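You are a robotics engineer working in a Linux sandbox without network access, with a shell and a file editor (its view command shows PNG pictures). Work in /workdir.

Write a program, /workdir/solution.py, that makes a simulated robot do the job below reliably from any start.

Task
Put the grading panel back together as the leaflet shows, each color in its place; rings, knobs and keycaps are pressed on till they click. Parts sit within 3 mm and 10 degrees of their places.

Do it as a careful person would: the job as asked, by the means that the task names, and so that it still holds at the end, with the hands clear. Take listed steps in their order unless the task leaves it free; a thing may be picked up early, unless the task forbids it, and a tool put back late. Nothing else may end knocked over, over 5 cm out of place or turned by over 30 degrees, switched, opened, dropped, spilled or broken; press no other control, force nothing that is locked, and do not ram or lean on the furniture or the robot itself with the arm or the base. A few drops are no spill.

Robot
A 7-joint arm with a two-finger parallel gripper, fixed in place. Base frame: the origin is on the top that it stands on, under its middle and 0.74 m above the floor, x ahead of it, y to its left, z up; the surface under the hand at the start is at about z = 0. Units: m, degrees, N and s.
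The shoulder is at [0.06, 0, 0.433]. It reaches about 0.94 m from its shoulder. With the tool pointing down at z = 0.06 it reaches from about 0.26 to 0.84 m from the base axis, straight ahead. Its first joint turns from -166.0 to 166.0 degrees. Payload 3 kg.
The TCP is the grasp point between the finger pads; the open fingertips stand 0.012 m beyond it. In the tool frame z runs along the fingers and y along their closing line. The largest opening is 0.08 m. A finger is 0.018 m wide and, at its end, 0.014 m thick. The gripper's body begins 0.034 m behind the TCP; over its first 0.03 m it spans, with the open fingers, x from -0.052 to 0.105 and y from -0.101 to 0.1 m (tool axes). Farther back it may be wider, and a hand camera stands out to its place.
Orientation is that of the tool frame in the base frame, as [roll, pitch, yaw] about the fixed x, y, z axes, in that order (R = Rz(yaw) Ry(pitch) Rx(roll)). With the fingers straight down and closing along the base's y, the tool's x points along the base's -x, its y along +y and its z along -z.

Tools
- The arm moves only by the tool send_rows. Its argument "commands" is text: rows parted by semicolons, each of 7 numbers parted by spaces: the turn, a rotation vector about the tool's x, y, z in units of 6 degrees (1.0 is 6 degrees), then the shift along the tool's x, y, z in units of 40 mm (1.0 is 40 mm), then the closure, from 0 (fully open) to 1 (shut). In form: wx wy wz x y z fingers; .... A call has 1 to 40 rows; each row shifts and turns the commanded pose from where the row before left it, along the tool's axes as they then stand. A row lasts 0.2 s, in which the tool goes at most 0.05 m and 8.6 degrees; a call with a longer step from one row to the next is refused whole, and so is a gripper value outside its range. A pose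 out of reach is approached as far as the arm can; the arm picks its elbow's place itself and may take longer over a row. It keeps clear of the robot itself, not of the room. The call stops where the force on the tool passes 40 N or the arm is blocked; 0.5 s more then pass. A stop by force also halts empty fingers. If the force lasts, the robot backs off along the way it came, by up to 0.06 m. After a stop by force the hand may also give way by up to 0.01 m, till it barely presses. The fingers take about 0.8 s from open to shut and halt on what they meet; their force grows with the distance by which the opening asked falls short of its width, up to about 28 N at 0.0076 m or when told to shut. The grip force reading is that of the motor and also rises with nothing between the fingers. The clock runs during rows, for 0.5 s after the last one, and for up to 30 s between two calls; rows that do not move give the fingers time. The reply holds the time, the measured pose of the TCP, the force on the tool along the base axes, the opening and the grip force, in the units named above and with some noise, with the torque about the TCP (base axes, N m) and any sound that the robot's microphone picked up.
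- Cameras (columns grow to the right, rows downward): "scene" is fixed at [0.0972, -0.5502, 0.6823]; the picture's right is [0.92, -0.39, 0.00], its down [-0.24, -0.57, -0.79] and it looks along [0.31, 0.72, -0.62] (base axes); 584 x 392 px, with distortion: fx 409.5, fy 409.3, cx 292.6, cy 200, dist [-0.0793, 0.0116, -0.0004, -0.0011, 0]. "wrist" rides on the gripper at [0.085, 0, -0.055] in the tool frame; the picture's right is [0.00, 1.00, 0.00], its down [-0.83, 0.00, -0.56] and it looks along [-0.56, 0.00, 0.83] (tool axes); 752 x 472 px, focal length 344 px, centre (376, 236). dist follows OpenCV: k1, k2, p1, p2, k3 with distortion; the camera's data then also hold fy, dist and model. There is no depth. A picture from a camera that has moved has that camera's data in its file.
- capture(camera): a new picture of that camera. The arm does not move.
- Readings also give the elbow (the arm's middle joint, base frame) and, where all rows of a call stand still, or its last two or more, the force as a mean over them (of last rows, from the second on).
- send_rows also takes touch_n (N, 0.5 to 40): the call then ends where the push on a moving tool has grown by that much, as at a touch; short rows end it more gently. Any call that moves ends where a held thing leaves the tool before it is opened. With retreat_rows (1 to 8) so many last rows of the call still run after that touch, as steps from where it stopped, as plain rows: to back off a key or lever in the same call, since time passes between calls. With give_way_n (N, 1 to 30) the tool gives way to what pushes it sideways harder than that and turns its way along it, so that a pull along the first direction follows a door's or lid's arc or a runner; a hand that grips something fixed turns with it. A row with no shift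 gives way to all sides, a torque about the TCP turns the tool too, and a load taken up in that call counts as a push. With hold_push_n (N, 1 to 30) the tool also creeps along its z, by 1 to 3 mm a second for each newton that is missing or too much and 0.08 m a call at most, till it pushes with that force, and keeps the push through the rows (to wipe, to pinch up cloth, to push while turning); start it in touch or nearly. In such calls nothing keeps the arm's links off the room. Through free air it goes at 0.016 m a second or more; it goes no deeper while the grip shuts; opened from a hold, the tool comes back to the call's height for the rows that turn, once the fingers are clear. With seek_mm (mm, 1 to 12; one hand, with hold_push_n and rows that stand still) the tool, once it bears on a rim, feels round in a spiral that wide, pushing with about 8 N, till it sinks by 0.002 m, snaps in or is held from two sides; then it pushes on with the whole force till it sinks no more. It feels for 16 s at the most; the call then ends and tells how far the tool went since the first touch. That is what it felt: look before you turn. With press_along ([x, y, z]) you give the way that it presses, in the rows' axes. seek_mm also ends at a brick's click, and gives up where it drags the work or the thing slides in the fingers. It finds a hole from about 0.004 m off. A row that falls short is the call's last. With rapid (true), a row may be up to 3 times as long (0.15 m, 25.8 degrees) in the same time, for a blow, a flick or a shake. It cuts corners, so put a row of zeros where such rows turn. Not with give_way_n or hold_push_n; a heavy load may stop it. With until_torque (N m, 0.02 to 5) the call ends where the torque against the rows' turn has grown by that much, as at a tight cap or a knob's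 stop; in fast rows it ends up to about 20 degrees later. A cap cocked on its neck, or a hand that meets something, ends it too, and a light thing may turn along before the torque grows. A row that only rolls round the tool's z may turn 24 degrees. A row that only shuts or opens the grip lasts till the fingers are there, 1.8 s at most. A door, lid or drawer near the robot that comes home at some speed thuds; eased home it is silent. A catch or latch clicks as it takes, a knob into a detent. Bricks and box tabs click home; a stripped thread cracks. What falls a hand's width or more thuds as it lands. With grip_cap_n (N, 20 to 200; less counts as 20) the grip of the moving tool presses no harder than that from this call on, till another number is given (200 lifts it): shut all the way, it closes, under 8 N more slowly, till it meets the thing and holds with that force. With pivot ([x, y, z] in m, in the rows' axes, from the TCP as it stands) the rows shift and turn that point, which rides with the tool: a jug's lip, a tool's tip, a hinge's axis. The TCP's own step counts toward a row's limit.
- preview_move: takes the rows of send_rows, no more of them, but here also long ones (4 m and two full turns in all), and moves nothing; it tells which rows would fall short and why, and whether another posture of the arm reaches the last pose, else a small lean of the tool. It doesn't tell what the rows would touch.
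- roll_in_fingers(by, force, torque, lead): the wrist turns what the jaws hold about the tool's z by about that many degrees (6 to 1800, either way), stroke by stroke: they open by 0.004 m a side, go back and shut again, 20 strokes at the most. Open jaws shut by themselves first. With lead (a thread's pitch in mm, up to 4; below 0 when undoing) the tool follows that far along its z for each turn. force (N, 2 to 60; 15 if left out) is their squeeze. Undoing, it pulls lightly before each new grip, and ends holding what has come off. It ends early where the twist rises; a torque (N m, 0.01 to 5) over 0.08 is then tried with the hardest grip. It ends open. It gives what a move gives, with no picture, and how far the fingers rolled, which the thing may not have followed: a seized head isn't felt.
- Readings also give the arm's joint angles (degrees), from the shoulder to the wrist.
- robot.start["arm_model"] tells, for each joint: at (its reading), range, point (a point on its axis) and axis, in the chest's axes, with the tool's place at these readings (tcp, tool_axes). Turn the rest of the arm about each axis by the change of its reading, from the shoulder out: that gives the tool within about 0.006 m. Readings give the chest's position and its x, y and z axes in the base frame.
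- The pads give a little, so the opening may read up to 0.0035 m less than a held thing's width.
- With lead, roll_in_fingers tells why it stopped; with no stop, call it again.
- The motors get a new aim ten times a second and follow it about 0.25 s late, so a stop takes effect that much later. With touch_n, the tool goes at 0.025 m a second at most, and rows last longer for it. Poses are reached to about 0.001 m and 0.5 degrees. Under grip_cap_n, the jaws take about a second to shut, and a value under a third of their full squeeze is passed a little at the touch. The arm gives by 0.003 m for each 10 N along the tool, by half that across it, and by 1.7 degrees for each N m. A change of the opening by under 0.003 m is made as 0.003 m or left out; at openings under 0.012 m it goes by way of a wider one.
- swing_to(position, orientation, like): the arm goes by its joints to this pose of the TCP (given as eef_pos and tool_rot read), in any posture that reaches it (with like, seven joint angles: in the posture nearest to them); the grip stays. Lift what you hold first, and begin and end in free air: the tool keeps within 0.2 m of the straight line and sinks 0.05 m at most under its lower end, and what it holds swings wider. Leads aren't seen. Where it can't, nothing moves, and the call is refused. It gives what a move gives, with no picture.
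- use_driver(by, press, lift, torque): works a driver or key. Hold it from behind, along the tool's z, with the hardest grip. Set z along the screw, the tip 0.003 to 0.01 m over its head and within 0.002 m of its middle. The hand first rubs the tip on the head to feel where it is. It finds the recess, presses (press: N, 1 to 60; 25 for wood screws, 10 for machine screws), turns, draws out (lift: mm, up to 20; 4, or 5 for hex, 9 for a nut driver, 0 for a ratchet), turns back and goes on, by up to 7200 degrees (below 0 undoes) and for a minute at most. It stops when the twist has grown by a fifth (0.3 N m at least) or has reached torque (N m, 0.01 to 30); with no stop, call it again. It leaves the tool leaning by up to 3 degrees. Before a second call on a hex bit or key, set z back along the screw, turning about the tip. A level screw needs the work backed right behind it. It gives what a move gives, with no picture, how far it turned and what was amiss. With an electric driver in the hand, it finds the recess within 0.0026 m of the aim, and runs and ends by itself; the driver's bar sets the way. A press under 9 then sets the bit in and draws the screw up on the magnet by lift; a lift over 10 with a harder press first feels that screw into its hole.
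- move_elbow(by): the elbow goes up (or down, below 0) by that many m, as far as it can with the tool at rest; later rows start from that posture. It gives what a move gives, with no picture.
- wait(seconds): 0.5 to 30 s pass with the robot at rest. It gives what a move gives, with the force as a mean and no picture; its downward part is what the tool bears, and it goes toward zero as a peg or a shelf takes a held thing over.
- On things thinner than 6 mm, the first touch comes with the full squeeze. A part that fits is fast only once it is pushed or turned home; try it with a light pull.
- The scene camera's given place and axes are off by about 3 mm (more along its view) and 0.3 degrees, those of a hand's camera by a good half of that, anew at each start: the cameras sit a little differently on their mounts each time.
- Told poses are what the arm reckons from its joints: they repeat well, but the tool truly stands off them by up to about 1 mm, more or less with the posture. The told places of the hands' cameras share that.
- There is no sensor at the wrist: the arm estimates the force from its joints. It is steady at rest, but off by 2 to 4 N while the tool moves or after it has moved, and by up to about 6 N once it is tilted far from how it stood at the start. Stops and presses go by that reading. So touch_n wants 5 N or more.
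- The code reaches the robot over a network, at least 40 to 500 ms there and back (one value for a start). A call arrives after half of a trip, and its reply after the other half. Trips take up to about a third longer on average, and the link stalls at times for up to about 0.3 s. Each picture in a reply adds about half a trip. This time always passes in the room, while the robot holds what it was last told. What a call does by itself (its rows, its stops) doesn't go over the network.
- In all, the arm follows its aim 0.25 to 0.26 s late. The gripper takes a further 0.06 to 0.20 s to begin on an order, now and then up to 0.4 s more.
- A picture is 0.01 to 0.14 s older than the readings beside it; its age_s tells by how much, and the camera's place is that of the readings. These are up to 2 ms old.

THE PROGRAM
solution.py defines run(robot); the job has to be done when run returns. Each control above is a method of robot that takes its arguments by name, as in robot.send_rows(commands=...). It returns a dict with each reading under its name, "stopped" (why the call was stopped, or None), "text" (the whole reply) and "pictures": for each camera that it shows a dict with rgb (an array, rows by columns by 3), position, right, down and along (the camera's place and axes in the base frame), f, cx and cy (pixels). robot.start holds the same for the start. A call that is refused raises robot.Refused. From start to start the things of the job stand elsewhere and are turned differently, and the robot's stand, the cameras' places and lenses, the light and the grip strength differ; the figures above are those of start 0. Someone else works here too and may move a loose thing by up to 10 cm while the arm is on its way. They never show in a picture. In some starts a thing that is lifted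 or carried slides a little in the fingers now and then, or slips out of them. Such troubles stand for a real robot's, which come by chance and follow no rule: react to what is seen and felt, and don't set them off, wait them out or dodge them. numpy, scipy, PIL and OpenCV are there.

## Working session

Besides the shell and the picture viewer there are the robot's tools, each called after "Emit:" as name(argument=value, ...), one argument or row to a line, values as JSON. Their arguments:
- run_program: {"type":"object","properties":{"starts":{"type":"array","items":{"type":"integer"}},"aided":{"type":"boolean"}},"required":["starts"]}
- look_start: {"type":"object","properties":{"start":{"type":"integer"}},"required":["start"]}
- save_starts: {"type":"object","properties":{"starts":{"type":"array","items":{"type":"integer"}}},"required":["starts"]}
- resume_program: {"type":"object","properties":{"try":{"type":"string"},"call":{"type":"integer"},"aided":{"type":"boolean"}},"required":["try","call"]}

Start 0 reads:
t: 0.0
eef_pos: [0.4726, -0.1107, 0.343]
tool_rot: [180.0, 0.0, 180.0]
wrist_force: [0.0, 0.0, 0.0]
wrist_torque: [0.0, 0.0, 0.0]
opening: 0.08
grip_force: 0.0
joint angles: [8.2, -14.6, -23.4, 147.7, -8.0, 46.0, -9.0]
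elbow: [0.0579, -0.0331, 0.758]
chest position: [0.0, -0.0001, 0.4331]
chest axes: [[1.0, 0.0004, 0.0], [-0.0004, 1.0, 0.0], [0.0, 0.0, 1.0]]
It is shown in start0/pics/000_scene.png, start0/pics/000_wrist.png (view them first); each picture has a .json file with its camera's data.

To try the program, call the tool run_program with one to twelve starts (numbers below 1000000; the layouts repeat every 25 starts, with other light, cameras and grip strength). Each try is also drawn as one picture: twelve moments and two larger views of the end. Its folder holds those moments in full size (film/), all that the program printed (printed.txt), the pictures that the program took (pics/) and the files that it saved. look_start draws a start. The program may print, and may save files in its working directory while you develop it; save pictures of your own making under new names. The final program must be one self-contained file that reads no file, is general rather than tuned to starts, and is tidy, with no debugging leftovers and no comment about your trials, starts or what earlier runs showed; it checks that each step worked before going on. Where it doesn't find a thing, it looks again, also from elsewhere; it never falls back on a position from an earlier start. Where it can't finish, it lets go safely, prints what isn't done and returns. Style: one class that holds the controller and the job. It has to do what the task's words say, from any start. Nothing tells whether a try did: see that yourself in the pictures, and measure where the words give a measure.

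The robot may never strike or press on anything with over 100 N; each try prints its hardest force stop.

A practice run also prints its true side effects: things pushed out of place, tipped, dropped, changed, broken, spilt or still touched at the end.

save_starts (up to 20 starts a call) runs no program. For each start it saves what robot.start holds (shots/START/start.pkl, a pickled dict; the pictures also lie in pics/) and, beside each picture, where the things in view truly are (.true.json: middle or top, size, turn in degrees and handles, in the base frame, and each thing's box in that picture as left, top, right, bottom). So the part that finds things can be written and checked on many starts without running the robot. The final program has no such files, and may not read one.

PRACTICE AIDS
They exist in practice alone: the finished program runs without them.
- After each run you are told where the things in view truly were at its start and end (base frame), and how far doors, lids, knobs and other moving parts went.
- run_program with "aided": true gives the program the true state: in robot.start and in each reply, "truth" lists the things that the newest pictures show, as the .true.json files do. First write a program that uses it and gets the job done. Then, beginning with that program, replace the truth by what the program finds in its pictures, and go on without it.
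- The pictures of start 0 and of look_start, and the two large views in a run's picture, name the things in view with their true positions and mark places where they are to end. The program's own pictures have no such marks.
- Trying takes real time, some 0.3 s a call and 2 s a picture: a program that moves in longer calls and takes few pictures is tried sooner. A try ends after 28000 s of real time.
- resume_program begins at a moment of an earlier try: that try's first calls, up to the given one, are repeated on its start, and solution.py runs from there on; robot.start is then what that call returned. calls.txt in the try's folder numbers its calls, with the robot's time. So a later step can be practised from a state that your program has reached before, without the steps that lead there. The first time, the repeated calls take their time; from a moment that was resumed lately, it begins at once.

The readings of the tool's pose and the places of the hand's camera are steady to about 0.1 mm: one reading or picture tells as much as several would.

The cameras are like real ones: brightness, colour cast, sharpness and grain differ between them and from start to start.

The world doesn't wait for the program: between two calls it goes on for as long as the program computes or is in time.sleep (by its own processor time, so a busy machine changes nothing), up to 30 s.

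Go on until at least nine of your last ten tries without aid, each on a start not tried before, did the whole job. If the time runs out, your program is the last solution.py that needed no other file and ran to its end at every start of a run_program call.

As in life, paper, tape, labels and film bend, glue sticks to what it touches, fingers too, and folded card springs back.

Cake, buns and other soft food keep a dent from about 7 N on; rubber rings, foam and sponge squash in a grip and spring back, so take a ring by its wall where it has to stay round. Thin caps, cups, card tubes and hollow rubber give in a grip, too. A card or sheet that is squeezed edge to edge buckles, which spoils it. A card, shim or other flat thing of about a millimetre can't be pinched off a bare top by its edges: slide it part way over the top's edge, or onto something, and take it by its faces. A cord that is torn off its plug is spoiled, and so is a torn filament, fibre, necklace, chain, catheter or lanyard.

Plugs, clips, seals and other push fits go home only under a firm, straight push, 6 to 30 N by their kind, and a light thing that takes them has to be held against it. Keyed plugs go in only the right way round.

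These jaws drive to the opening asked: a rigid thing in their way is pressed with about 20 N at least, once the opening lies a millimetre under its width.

```bash
cd /workdir; ls -laR . | head -50; cat start0/pics/*.json; nproc; free -g; python3 -V; python3 -c "import cv2, numpy, scipy; print(cv2.__version__, numpy.__version__, scipy.__version__)"
```

```text
.:
total 16
drwxr-xr-x  4 agent agent 4096 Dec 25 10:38 .
drwxr-xr-x 22 root  root  4096 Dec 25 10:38 ..
drwxr-xr-x  2 agent agent 4096 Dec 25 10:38 pics
drwxr-xr-x  3 agent agent 4096 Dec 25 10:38 start0

./pics:
total 8
drwxr-xr-x 2 agent agent 4096 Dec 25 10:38 .
drwxr-xr-x 4 agent agent 4096 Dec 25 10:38 ..

./start0:
total 12
drwxr-xr-x 3 agent agent 4096 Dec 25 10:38 .
drwxr-xr-x 4 agent agent 4096 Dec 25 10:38 ..
drwxr-xr-x 2 agent agent 4096 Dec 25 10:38 pics

./start0/pics:
total 868
drwxr-xr-x 2 agent agent   4096 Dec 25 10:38 .
drwxr-xr-x 3 agent agent   4096 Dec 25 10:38 ..
-rw-r--r-- 1 agent agent    277 Jan  1  1970 000_scene.json
-rw-r--r-- 1 agent agent 398220 Jan  1  1970 000_scene.png
-rw-r--r-- 1 agent agent    193 Jan  1  1970 000_wrist.json
-rw-r--r-- 1 agent agent 469023 Jan  1  1970 000_wrist.png
{"position": [0.0972, -0.5502, 0.6823], "right": [0.9197, -0.3927, 0.0], "down": [-0.2423, -0.5675, -0.7869], "along": [0.309, 0.7237, -0.617], "f": 409.5, "cx": 292.6, "cy": 200.0, "fy": 409.3, "dist": [-0.0793, 0.0116, -0.0004, -0.0011, 0], "model": "radial", "age_s": 0.085}{"position": [0.3863, -0.111, 0.3978], "right": [0.0003, 1.0, 0.0], "down": [0.8262, -0.0002, 0.5633], "along": [0.5633, -0.0002, -0.8262], "f": 344.3, "cx": 376.0, "cy": 236.0, "age_s": 0.035}2
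               total        used        free      shared  buff/cache   available
Mem:               3           0           3           0           0           3
Swap:              0           0           0
Python 3.13.15
4.12.0 2.3.5 1.16.1
```

View /workdir/start0/pics/000_scene.png

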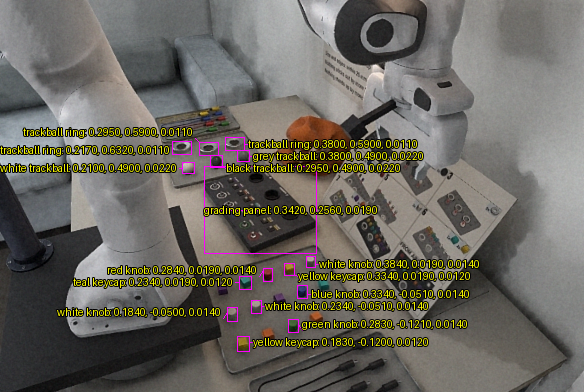

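View /workdir/start0/pics/000_wrist.png

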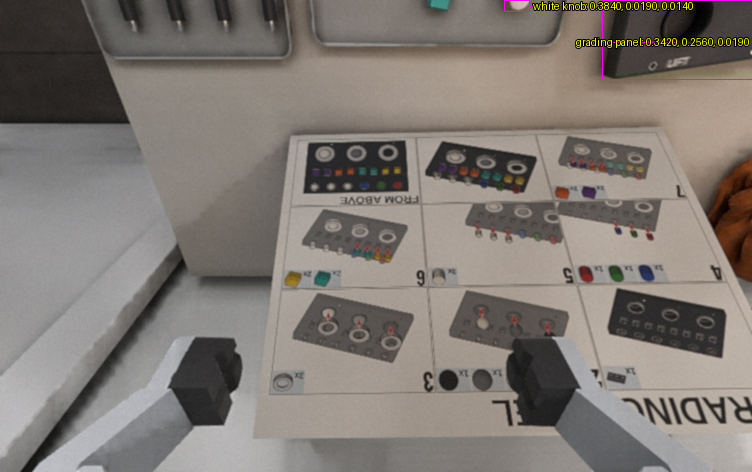

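Emit:
save_starts(
  starts=[0,1,2,3,4,5,6,7,8,9,10,11],
)

```text
shots/0: start.pkl, pics/000_scene.true.json, pics/000_wrist.true.json
shots/1: start.pkl, pics/000_scene.true.json, pics/000_wrist.true.json
shots/2: start.pkl, pics/000_scene.true.json, pics/000_wrist.true.json
shots/3: start.pkl, pics/000_scene.true.json, pics/000_wrist.true.json
shots/4: start.pkl, pics/000_scene.true.json, pics/000_wrist.true.json
shots/5: start.pkl, pics/000_scene.true.json, pics/000_wrist.true.json
shots/6: start.pkl, pics/000_scene.true.json, pics/000_wrist.true.json
shots/7: start.pkl, pics/000_scene.true.json, pics/000_wrist.true.json
shots/8: start.pkl, pics/000_scene.true.json, pics/000_wrist.true.json
shots/9: start.pkl, pics/000_scene.true.json, pics/000_wrist.true.json
shots/10: start.pkl, pics/000_scene.true.json, pics/000_wrist.true.json
shots/11: start.pkl, pics/000_scene.true.json, pics/000_wrist.true.json
```

Emit:
look_start(
  start=1,
)

```text
t: 0.0
eef_pos: [0.2794, 0.3121, 0.3548]
tool_rot: [180.0, 0.0, -179.9]
wrist_force: [0.0, 0.0, 0.0]
wrist_torque: [0.0, 0.0, 0.0]
opening: 0.08
grip_force: 0.1
joint angles: [52.2, -23.1, 2.8, 154.8, 1.4, 48.2, 53.7]
elbow: [0.0268, -0.0349, 0.7559]
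chest position: [-0.0001, 0.0001, 0.4331]
chest axes: [[1.0, 0.0004, 0.0], [-0.0004, 1.0, 0.0], [0.0, 0.0, 1.0]]
pictures: runs/002_start1/pics/000_scene.png, runs/002_start1/pics/000_wrist.png
```

```bash
cd /workdir; ls -R shots/0 runs; cat shots/0/pics/*.true.json; python3 -c "
import pickle
s=pickle.load(open('shots/0/start.pkl','rb'))
for k,v in s.items():
    if k=='pictures':
        for c,p in v.items(): print(c,{a:(b if a!='rgb' else b.shape) for a,b in p.items()})
    else: print(k,v)
"
```

```text
runs:
002_start1

runs/002_start1:
pics

runs/002_start1/pics:
000_scene.json
000_scene.png
000_wrist.json
000_wrist.png

shots/0:
pics
start.pkl

shots/0/pics:
000_scene.json
000_scene.png
000_scene.true.json
000_wrist.json
000_wrist.png
000_wrist.true.json
{"time_s": 0.0, "things": [{"name": "grading panel", "centre": [0.342, 0.256, 0.019], "size": [0.29, 0.18, 0.038], "yaw": 98.0, "tilt": 0, "foot_top_z": [0.0, 0.038], "box": [204, 166, 316, 253]}, {"name": "black trackball", "centre": [0.295, 0.49, 0.022], "size": [0.034, 0.034, 0.034], "yaw": 90.0, "tilt": 0, "foot_top_z": [0.005, 0.039], "box": [210, 155, 222, 167]}, {"name": "grey trackball", "centre": [0.38, 0.49, 0.022], "size": [0.034, 0.034, 0.034], "yaw": 90.0, "tilt": 0, "foot_top_z": [0.005, 0.039], "box": [237, 150, 249, 161]}, {"name": "white trackball", "centre": [0.21, 0.49, 0.022], "size": [0.034, 0.034, 0.034], "yaw": 90.0, "tilt": 0, "foot_top_z": [0.005, 0.039], "box": [182, 162, 194, 173]}, {"name": "trackball ring", "centre": [0.217, 0.632, 0.011], "size": [0.058, 0.058, 0.014], "yaw": -107.0, "tilt": 0, "foot_top_z": [0.004, 0.018], "box": [172, 141, 191, 154]}, {"name": "trackball ring", "centre": [0.295, 0.59, 0.011], "size": [0.058, 0.058, 0.014], "yaw": 90.0, "tilt": 0, "foot_top_z": [0.004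, 0.018], "box": [199, 142, 218, 155]}, {"name": "trackball ring", "centre": [0.38, 0.59, 0.011], "size": [0.058, 0.058, 0.014], "yaw": 90.0, "tilt": 0, "foot_top_z": [0.004, 0.018], "box": [225, 137, 244, 150]}, {"name": "red knob", "centre": [0.284, 0.019, 0.014], "size": [0.018, 0.018, 0.019], "yaw": 90.0, "tilt": 0, "foot_top_z": [0.004, 0.023], "box": [263, 268, 272, 281]}, {"name": "green knob", "centre": [0.283, -0.121, 0.014], "size": [0.018, 0.018, 0.019], "yaw": 90.0, "tilt": 0, "foot_top_z": [0.004, 0.023], "box": [288, 319, 298, 332]}, {"name": "blue knob", "centre": [0.334, -0.051, 0.014], "size": [0.018, 0.018, 0.019], "yaw": 90.0, "tilt": 0, "foot_top_z": [0.004, 0.023], "box": [297, 285, 307, 298]}, {"name": "white knob", "centre": [0.184, -0.05, 0.014], "size": [0.018, 0.018, 0.019], "yaw": 90.0, "tilt": 0, "foot_top_z": [0.004, 0.023], "box": [227, 307, 237, 321]}, {"name": "white knob", "centre": [0.234, -0.051, 0.014], "size": [0.018, 0.018, 0.019], "yaw": 90.0, "tilt": 0, "foot_top_z": [0.004, 0.023], "box": [251, 300, 261, 313]}, {"name": "white knob", "centre": [0.384, 0.019, 0.014], "size": [0.018, 0.018, 0.019], "yaw": 90.0, "tilt": 0, "foot_top_z": [0.004, 0.023], "box": [306, 256, 315, 267]}, {"name": "yellow keycap", "centre": [0.183, -0.12, 0.012], "size": [0.019, 0.019, 0.015], "yaw": -99.0, "tilt": 0, "foot_top_z": [0.004, 0.019], "box": [237, 336, 249, 351]}, {"name": "yellow keycap", "centre": [0.334, 0.019, 0.012], "size": [0.019, 0.019, 0.015], "yaw": -90.0, "tilt": 0, "foot_top_z": [0.004, 0.019], "box": [284, 263, 294, 275]}, {"name": "teal keycap", "centre": [0.234, 0.019, 0.012], "size": [0.019, 0.019, 0.015], "yaw": -81.0, "tilt": 0, "foot_top_z": [0.004, 0.019], "box": [239, 276, 251, 289]}]}{"time_s": 0.0, "things": [{"name": "grading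 panel", "centre": [0.342, 0.256, 0.019], "size": [0.29, 0.18, 0.038], "yaw": 98.0, "tilt": 0, "foot_top_z": [0.0, 0.038], "box": [602, 0, 752, 79]}, {"name": "black trackball", "centre": [0.295, 0.49, 0.022], "size": [0.034, 0.034, 0.034], "yaw": 90.0, "tilt": 0, "foot_top_z": [0.005, 0.039]}, {"name": "grey trackball", "centre": [0.38, 0.49, 0.022], "size": [0.034, 0.034, 0.034], "yaw": 90.0, "tilt": 0, "foot_top_z": [0.005, 0.039]}, {"name": "white trackball", "centre": [0.21, 0.49, 0.022], "size": [0.034, 0.034, 0.034], "yaw": 90.0, "tilt": 0, "foot_top_z": [0.005, 0.039]}, {"name": "trackball ring", "centre": [0.217, 0.632, 0.011], "size": [0.058, 0.058, 0.014], "yaw": -107.0, "tilt": 0, "foot_top_z": [0.004, 0.018]}, {"name": "trackball ring", "centre": [0.295, 0.59, 0.011], "size": [0.058, 0.058, 0.014], "yaw": 90.0, "tilt": 0, "foot_top_z": [0.004, 0.018]}, {"name": "trackball ring", "centre": [0.38, 0.59, 0.011], "size": [0.058, 0.058, 0.014], "yaw": 90.0, "tilt": 0, "foot_top_z": [0.004, 0.018]}, {"name": "red knob", "centre": [0.284, 0.019, 0.014], "size": [0.018, 0.018, 0.019], "yaw": 90.0, "tilt": 0, "foot_top_z": [0.004, 0.023]}, {"name": "green knob", "centre": [0.283, -0.121, 0.014], "size": [0.018, 0.018, 0.019], "yaw": 90.0, "tilt": 0, "foot_top_z": [0.004, 0.023]}, {"name": "blue knob", "centre": [0.334, -0.051, 0.014], "size": [0.018, 0.018, 0.019], "yaw": 90.0, "tilt": 0, "foot_top_z": [0.004, 0.023]}, {"name": "white knob", "centre": [0.184, -0.05, 0.014], "size": [0.018, 0.018, 0.019], "yaw": 90.0, "tilt": 0, "foot_top_z": [0.004, 0.023]}, {"name": "white knob", "centre": [0.234, -0.051, 0.014], "size": [0.018, 0.018, 0.019], "yaw": 90.0, "tilt": 0, "foot_top_z": [0.004, 0.023]}, {"name": "white knob", "centre": [0.384, 0.019, 0.014], "size": [0.018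, 0.018, 0.019], "yaw": 90.0, "tilt": 0, "foot_top_z": [0.004, 0.023], "box": [504, 0, 529, 11]}, {"name": "yellow keycap", "centre": [0.183, -0.12, 0.012], "size": [0.019, 0.019, 0.015], "yaw": -99.0, "tilt": 0, "foot_top_z": [0.004, 0.019]}, {"name": "yellow keycap", "centre": [0.334, 0.019, 0.012], "size": [0.019, 0.019, 0.015], "yaw": -90.0, "tilt": 0, "foot_top_z": [0.004, 0.019]}, {"name": "teal keycap", "centre": [0.234, 0.019, 0.012], "size": [0.019, 0.019, 0.015], "yaw": -81.0, "tilt": 0, "foot_top_z": [0.004, 0.019]}]}stopped None
text t: 0.0
eef_pos: [0.4726, -0.1107, 0.343]
tool_rot: [180.0, 0.0, 180.0]
wrist_force: [0.0, 0.0, 0.0]
wrist_torque: [0.0, 0.0, 0.0]
opening: 0.08
grip_force: 0.0
joint angles: [8.2, -14.6, -23.4, 147.7, -8.0, 46.0, -9.0]
elbow: [0.0579, -0.0331, 0.758]
chest position: [0.0, -0.0001, 0.4331]
chest axes: [[1.0, 0.0004, 0.0], [-0.0004, 1.0, 0.0], [0.0, 0.0, 1.0]]
t 0.0
eef_pos [0.4726, -0.1107, 0.343]
tool_rot [180.0, 0.0, 180.0]
wrist_force [0.0, 0.0, 0.0]
wrist_torque [0.0, 0.0, 0.0]
opening 0.08
grip_force 0.0
joint angles [8.2, -14.6, -23.4, 147.7, -8.0, 46.0, -9.0]
elbow [0.0579, -0.0331, 0.758]
chest position [0.0, -0.0001, 0.4331]
chest axes [[1.0, 0.0004, 0.0], [-0.0004, 1.0, 0.0], [0.0, 0.0, 1.0]]
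scene {'position': array([ 0.0972, -0.5502,  0.6823]), 'right': array([ 0.9197, -0.3927,  0.    ]), 'down': array([-0.2423, -0.5675, -0.7869]), 'along': array([ 0.309 ,  0.7237, -0.617 ]), 'f': 409.5, 'cx': 292.6, 'cy': 200.0, 'fy': 409.3, 'dist': array([-0.0793,  0.0116, -0.0004, -0.0011,  0.    ]), 'model': 'radial', 'age_s': 0.085, 'rgb': (392, 584, 3)}
wrist {'position': array([ 0.3863, -0.111 ,  0.3978]), 'right': array([3.e-04, 1.e+00, 0.e+00]), 'down': array([ 8.262e-01, -2.000e-04,  5.633e-01]), 'along': array([ 5.633e-01, -2.000e-04, -8.262e-01]), 'f': 344.3, 'cx': 376.0, 'cy': 236.0, 'age_s': 0.035, 'rgb': (472, 752, 3)}
arm_model {'at': [8.17, -14.6, -23.45, 147.69, -7.99, 46.02, -9.03], 'range': [[-164.0, 164.0], [-99.0, 99.0], [-164.0, 164.0], [6.0, 174.0], [-164.0, 164.0], [-33.0, 179.0], [-209.0, 119.0]], 'point': [[0.06, 0.0, 0.0], [0.06, 0.0, 0.0], [-0.0189, -0.0113, 0.3058], [0.0583, -0.0334, 0.3249], [0.3855, -0.097, 0.1171], [0.3855, -0.097, 0.1171], [0.4724, -0.1108, 0.0102]], 'axis': [[0.0, 0.0, 1.0], [-0.142, 0.9899, 0.0], [-0.2495, -0.0358, 0.9677], [0.2508, 0.9628, 0.1003], [0.7109, -0.1129, -0.6942], [0.1571, 0.9876, 0.0003], [0.0004, 0.0003, -1.0]], 'slides': [False, False, False, False, False, False, False], 'tcp': [0.4725, -0.1108, -0.0898], 'tool_axes': [[-1.0, 0.0001, -0.0004], [0.0001, 1.0, 0.0003], [0.0004, 0.0003, -1.0]]}
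```

View /workdir/runs/002_start1/pics/000_scene.png

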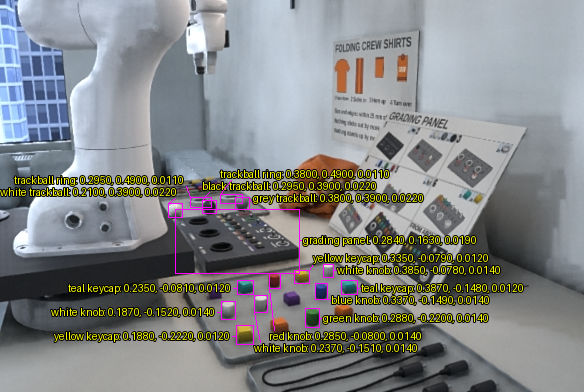

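View /workdir/runs/002_start1/pics/000_wrist.png

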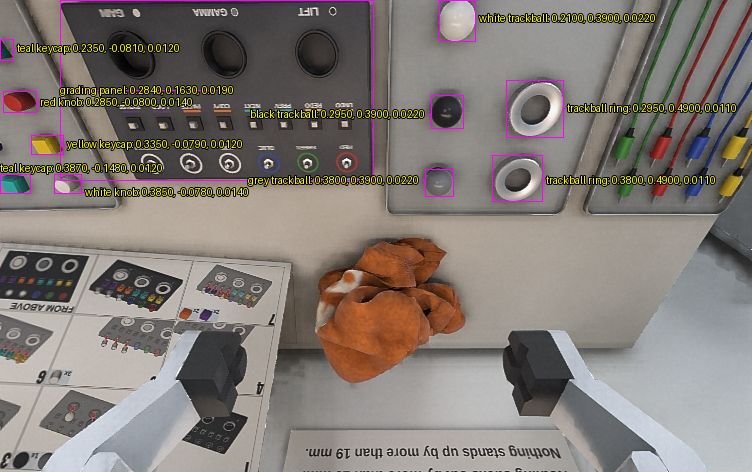

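Emit:
save_starts(
  starts=[12,13,14,15,16,17,18,19,20,21,22,23,24],
)

```text
shots/12: start.pkl, pics/000_scene.true.json, pics/000_wrist.true.json
shots/13: start.pkl, pics/000_scene.true.json, pics/000_wrist.true.json
shots/14: start.pkl, pics/000_scene.true.json, pics/000_wrist.true.json
shots/15: start.pkl, pics/000_scene.true.json, pics/000_wrist.true.json
shots/16: start.pkl, pics/000_scene.true.json, pics/000_wrist.true.json
shots/17: start.pkl, pics/000_scene.true.json, pics/000_wrist.true.json
shots/18: start.pkl, pics/000_scene.true.json, pics/000_wrist.true.json
shots/19: start.pkl, pics/000_scene.true.json, pics/000_wrist.true.json
shots/20: start.pkl, pics/000_scene.true.json, pics/000_wrist.true.json
shots/21: start.pkl, pics/000_scene.true.json, pics/000_wrist.true.json
shots/22: start.pkl, pics/000_scene.true.json, pics/000_wrist.true.json
shots/23: start.pkl, pics/000_scene.true.json, pics/000_wrist.true.json
shots/24: start.pkl, pics/000_scene.true.json, pics/000_wrist.true.json
```

```bash
cd /workdir; mkdir -p dev; cat > dev/mont.py <<'E'
import pickle,numpy as np,cv2,json
for cam in ['scene','wrist']:
  for k,rng in enumerate([range(0,9),range(9,18),range(18,25)]):
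    ims=[]
    for i in rng:
        s=pickle.load(open(f'shots/{i}/start.pkl','rb'))
        im=cv2.resize(s['pictures'][cam]['rgb'][...,::-1],(640,420))
        cv2.putText(im,str(i),(5,25),0,0.9,(0,255,255),2)
        ims.append(im)
    while len(ims)<9: ims.append(np.zeros_like(ims[0]))
    cv2.imwrite(f'dev/m_{cam}{k}.jpg',np.vstack([np.hstack(ims[j:j+3]) for j in (0,3,6)]))
for i in range(25):
    s=pickle.load(open(f'shots/{i}/start.pkl','rb'))
    t=json.load(open(f'shots/{i}/pics/000_scene.true.json'))['things']
    p=t[0]
    w=s['pictures']['wrist']
    print(i,s['eef_pos'],s['tool_rot'],p['name'],p['centre'],p['yaw'],p['size'],len(t),w['f'],w['rgb'].shape,s['pictures']['scene']['position'],s['pictures']['scene']['rgb'].shape, 'dist' in w)
E
python3 dev/mont.py
```

```text
0 [0.4726, -0.1107, 0.343] [180.0, 0.0, 180.0] grading panel [0.342, 0.256, 0.019] 98.0 [0.29, 0.18, 0.038] 16 344.3 (472, 752, 3) [ 0.0972 -0.5502  0.6823] (392, 584, 3) False
1 [0.2794, 0.3121, 0.3548] [180.0, 0.0, -179.9] grading panel [0.284, 0.163, 0.019] -90.0 [0.29, 0.18, 0.038] 16 344.3 (472, 752, 3) [ 0.0188 -0.7811  0.3365] (392, 584, 3) False
2 [0.5295, 0.1196, 0.3006] [-180.0, 0.0, 180.0] grading panel [0.227, 0.36, 0.019] -160.0 [0.29, 0.18, 0.038] 16 344.3 (472, 752, 3) [-0.1867  1.1566  0.3784] (392, 584, 3) False
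3 [0.4851, 0.0055, 0.2852] [180.0, 0.0, -180.0] grading panel [0.42, -0.052, 0.019] 47.0 [0.29, 0.18, 0.038] 16 344.3 (472, 752, 3) [-0.6143 -0.442   0.865 ] (392, 584, 3) False
4 [0.5079, -0.0868, 0.2467] [-180.0, 0.1, 180.0] grading panel [0.443, -0.303, 0.019] -73.0 [0.29, 0.18, 0.038] 16 344.3 (472, 752, 3) [-0.2323 -0.0114  0.8349] (392, 584, 3) False
5 [0.133, 0.5137, 0.2836] [-180.0, 0.0, 180.0] grading panel [0.243, 0.397, 0.019] -92.0 [0.29, 0.18, 0.038] 16 344.3 (472, 752, 3) [ 0.0867 -0.2852  0.787 ] (392, 584, 3) False
6 [0.2998, 0.4037, 0.2941] [-180.0, 0.0, -180.0] grading panel [0.244, 0.371, 0.019] 176.0 [0.29, 0.18, 0.038] 16 344.3 (472, 752, 3) [-0.4012  0.9636  0.6823] (392, 584, 3) False
7 [0.3528, 0.374, 0.3301] [-180.0, 0.0, 179.9] grading panel [0.509, 0.072, 0.019] -42.0 [0.29, 0.18, 0.038] 16 344.3 (472, 752, 3) [0.3409 0.2899 1.1194] (392, 584, 3) False
8 [0.4876, -0.0092, 0.2965] [179.9, 0.0, 179.8] grading panel [0.227, 0.386, 0.019] 171.0 [0.29, 0.18, 0.038] 16 344.3 (472, 752, 3) [ 0.076  -0.3594  0.7992] (392, 584, 3) False
9 [0.5022, 0.0071, 0.2653] [180.0, 0.0, 180.0] grading panel [0.22, 0.344, 0.019] 153.0 [0.29, 0.18, 0.038] 16 344.3 (472, 752, 3) [-0.0775  0.5662  1.1121] (392, 584, 3) False
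10 [0.0482, -0.44, 0.2843] [-179.9, 0.0, -180.0] grading panel [0.401, -0.276, 0.019] 179.0 [0.29, 0.18, 0.038] 16 344.3 (472, 752, 3) [1.1881 0.3669 0.3874] (392, 584, 3) False
11 [0.1828, 0.5218, 0.3442] [-179.9, 0.0, -179.9] grading panel [0.265, 0.354, 0.019] 178.0 [0.29, 0.18, 0.038] 16 344.3 (472, 752, 3) [ 0.0809 -0.4985  0.562 ] (392, 584, 3) False
12 [0.4841, 0.0289, 0.32] [-180.0, 0.0, -180.0] grading panel [0.356, -0.011, 0.019] 149.0 [0.29, 0.18, 0.038] 16 344.3 (472, 752, 3) [-0.3836 -0.4581  0.6944] (392, 584, 3) False
13 [0.3838, -0.3692, 0.264] [180.0, 0.0, -180.0] grading panel [0.378, -0.321, 0.019] 76.0 [0.29, 0.18, 0.038] 16 344.3 (472, 752, 3) [-0.5838 -0.1343  0.3808] (392, 584, 3) False
14 [0.4683, 0.3065, 0.3381] [-179.9, -0.1, -180.0] grading panel [0.294, 0.406, 0.019] 159.0 [0.29, 0.18, 0.038] 16 344.3 (472, 752, 3) [-0.1183  0.3749  1.0852] (392, 584, 3) False
15 [0.5165, 0.2162, 0.3259] [-180.0, 0.0, -179.9] grading panel [0.262, 0.348, 0.019] 160.0 [0.29, 0.18, 0.038] 16 344.3 (472, 752, 3) [ 0.0619 -0.5067  0.4559] (392, 584, 3) False
16 [0.4762, 0.2938, 0.3232] [180.0, 0.0, 179.9] grading panel [0.468, 0.16, 0.019] -35.0 [0.29, 0.18, 0.038] 16 344.3 (472, 752, 3) [0.5715 1.0712 0.3268] (392, 584, 3) False
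17 [0.1441, 0.5018, 0.3016] [-180.0, 0.0, 180.0] grading panel [0.254, 0.41, 0.019] 24.0 [0.29, 0.18, 0.038] 16 344.3 (472, 752, 3) [-0.4331  1.1366  0.3669] (392, 584, 3) False
18 [0.1764, -0.3856, 0.2613] [-180.0, 0.0, 180.0] grading panel [0.363, -0.003, 0.019] -128.0 [0.29, 0.18, 0.038] 16 344.3 (472, 752, 3) [-0.4248 -0.4601  0.7445] (392, 584, 3) False
19 [0.5093, 0.232, 0.2802] [-180.0, 0.0, -180.0] grading panel [0.24, 0.315, 0.019] 7.0 [0.29, 0.18, 0.038] 16 344.3 (472, 752, 3) [-0.1291  0.3764  1.0241] (392, 584, 3) False
20 [0.4165, 0.1385, 0.2797] [180.0, 0.0, -180.0] grading panel [0.218, 0.321, 0.019] -165.0 [0.29, 0.18, 0.038] 16 344.3 (472, 752, 3) [-0.1333  0.5512  1.0581] (392, 584, 3) False
21 [0.4544, 0.1698, 0.2862] [-180.0, 0.0, -179.9] grading panel [0.311, 0.406, 0.019] -10.0 [0.29, 0.18, 0.038] 16 344.3 (472, 752, 3) [-0.0459  0.3622  1.0213] (392, 584, 3) False
22 [0.3591, 0.3216, 0.2706] [-180.0, 0.0, -180.0] grading panel [0.279, 0.401, 0.019] -88.0 [0.29, 0.18, 0.038] 16 344.3 (472, 752, 3) [-0.2091  1.2354  0.3601] (392, 584, 3) False
23 [0.4792, -0.0458, 0.274] [-180.0, 0.0, -180.0] grading panel [0.227, 0.349, 0.019] 154.0 [0.29, 0.18, 0.038] 16 344.3 (472, 752, 3) [-0.3287  0.9047  0.7101] (392, 584, 3) False
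24 [0.4325, -0.35, 0.3042] [180.0, 0.0, -180.0] grading panel [0.44, -0.228, 0.019] -84.0 [0.29, 0.18, 0.038] 16 344.3 (472, 752, 3) [1.3193 0.2823 0.332 ] (392, 584, 3) False
```

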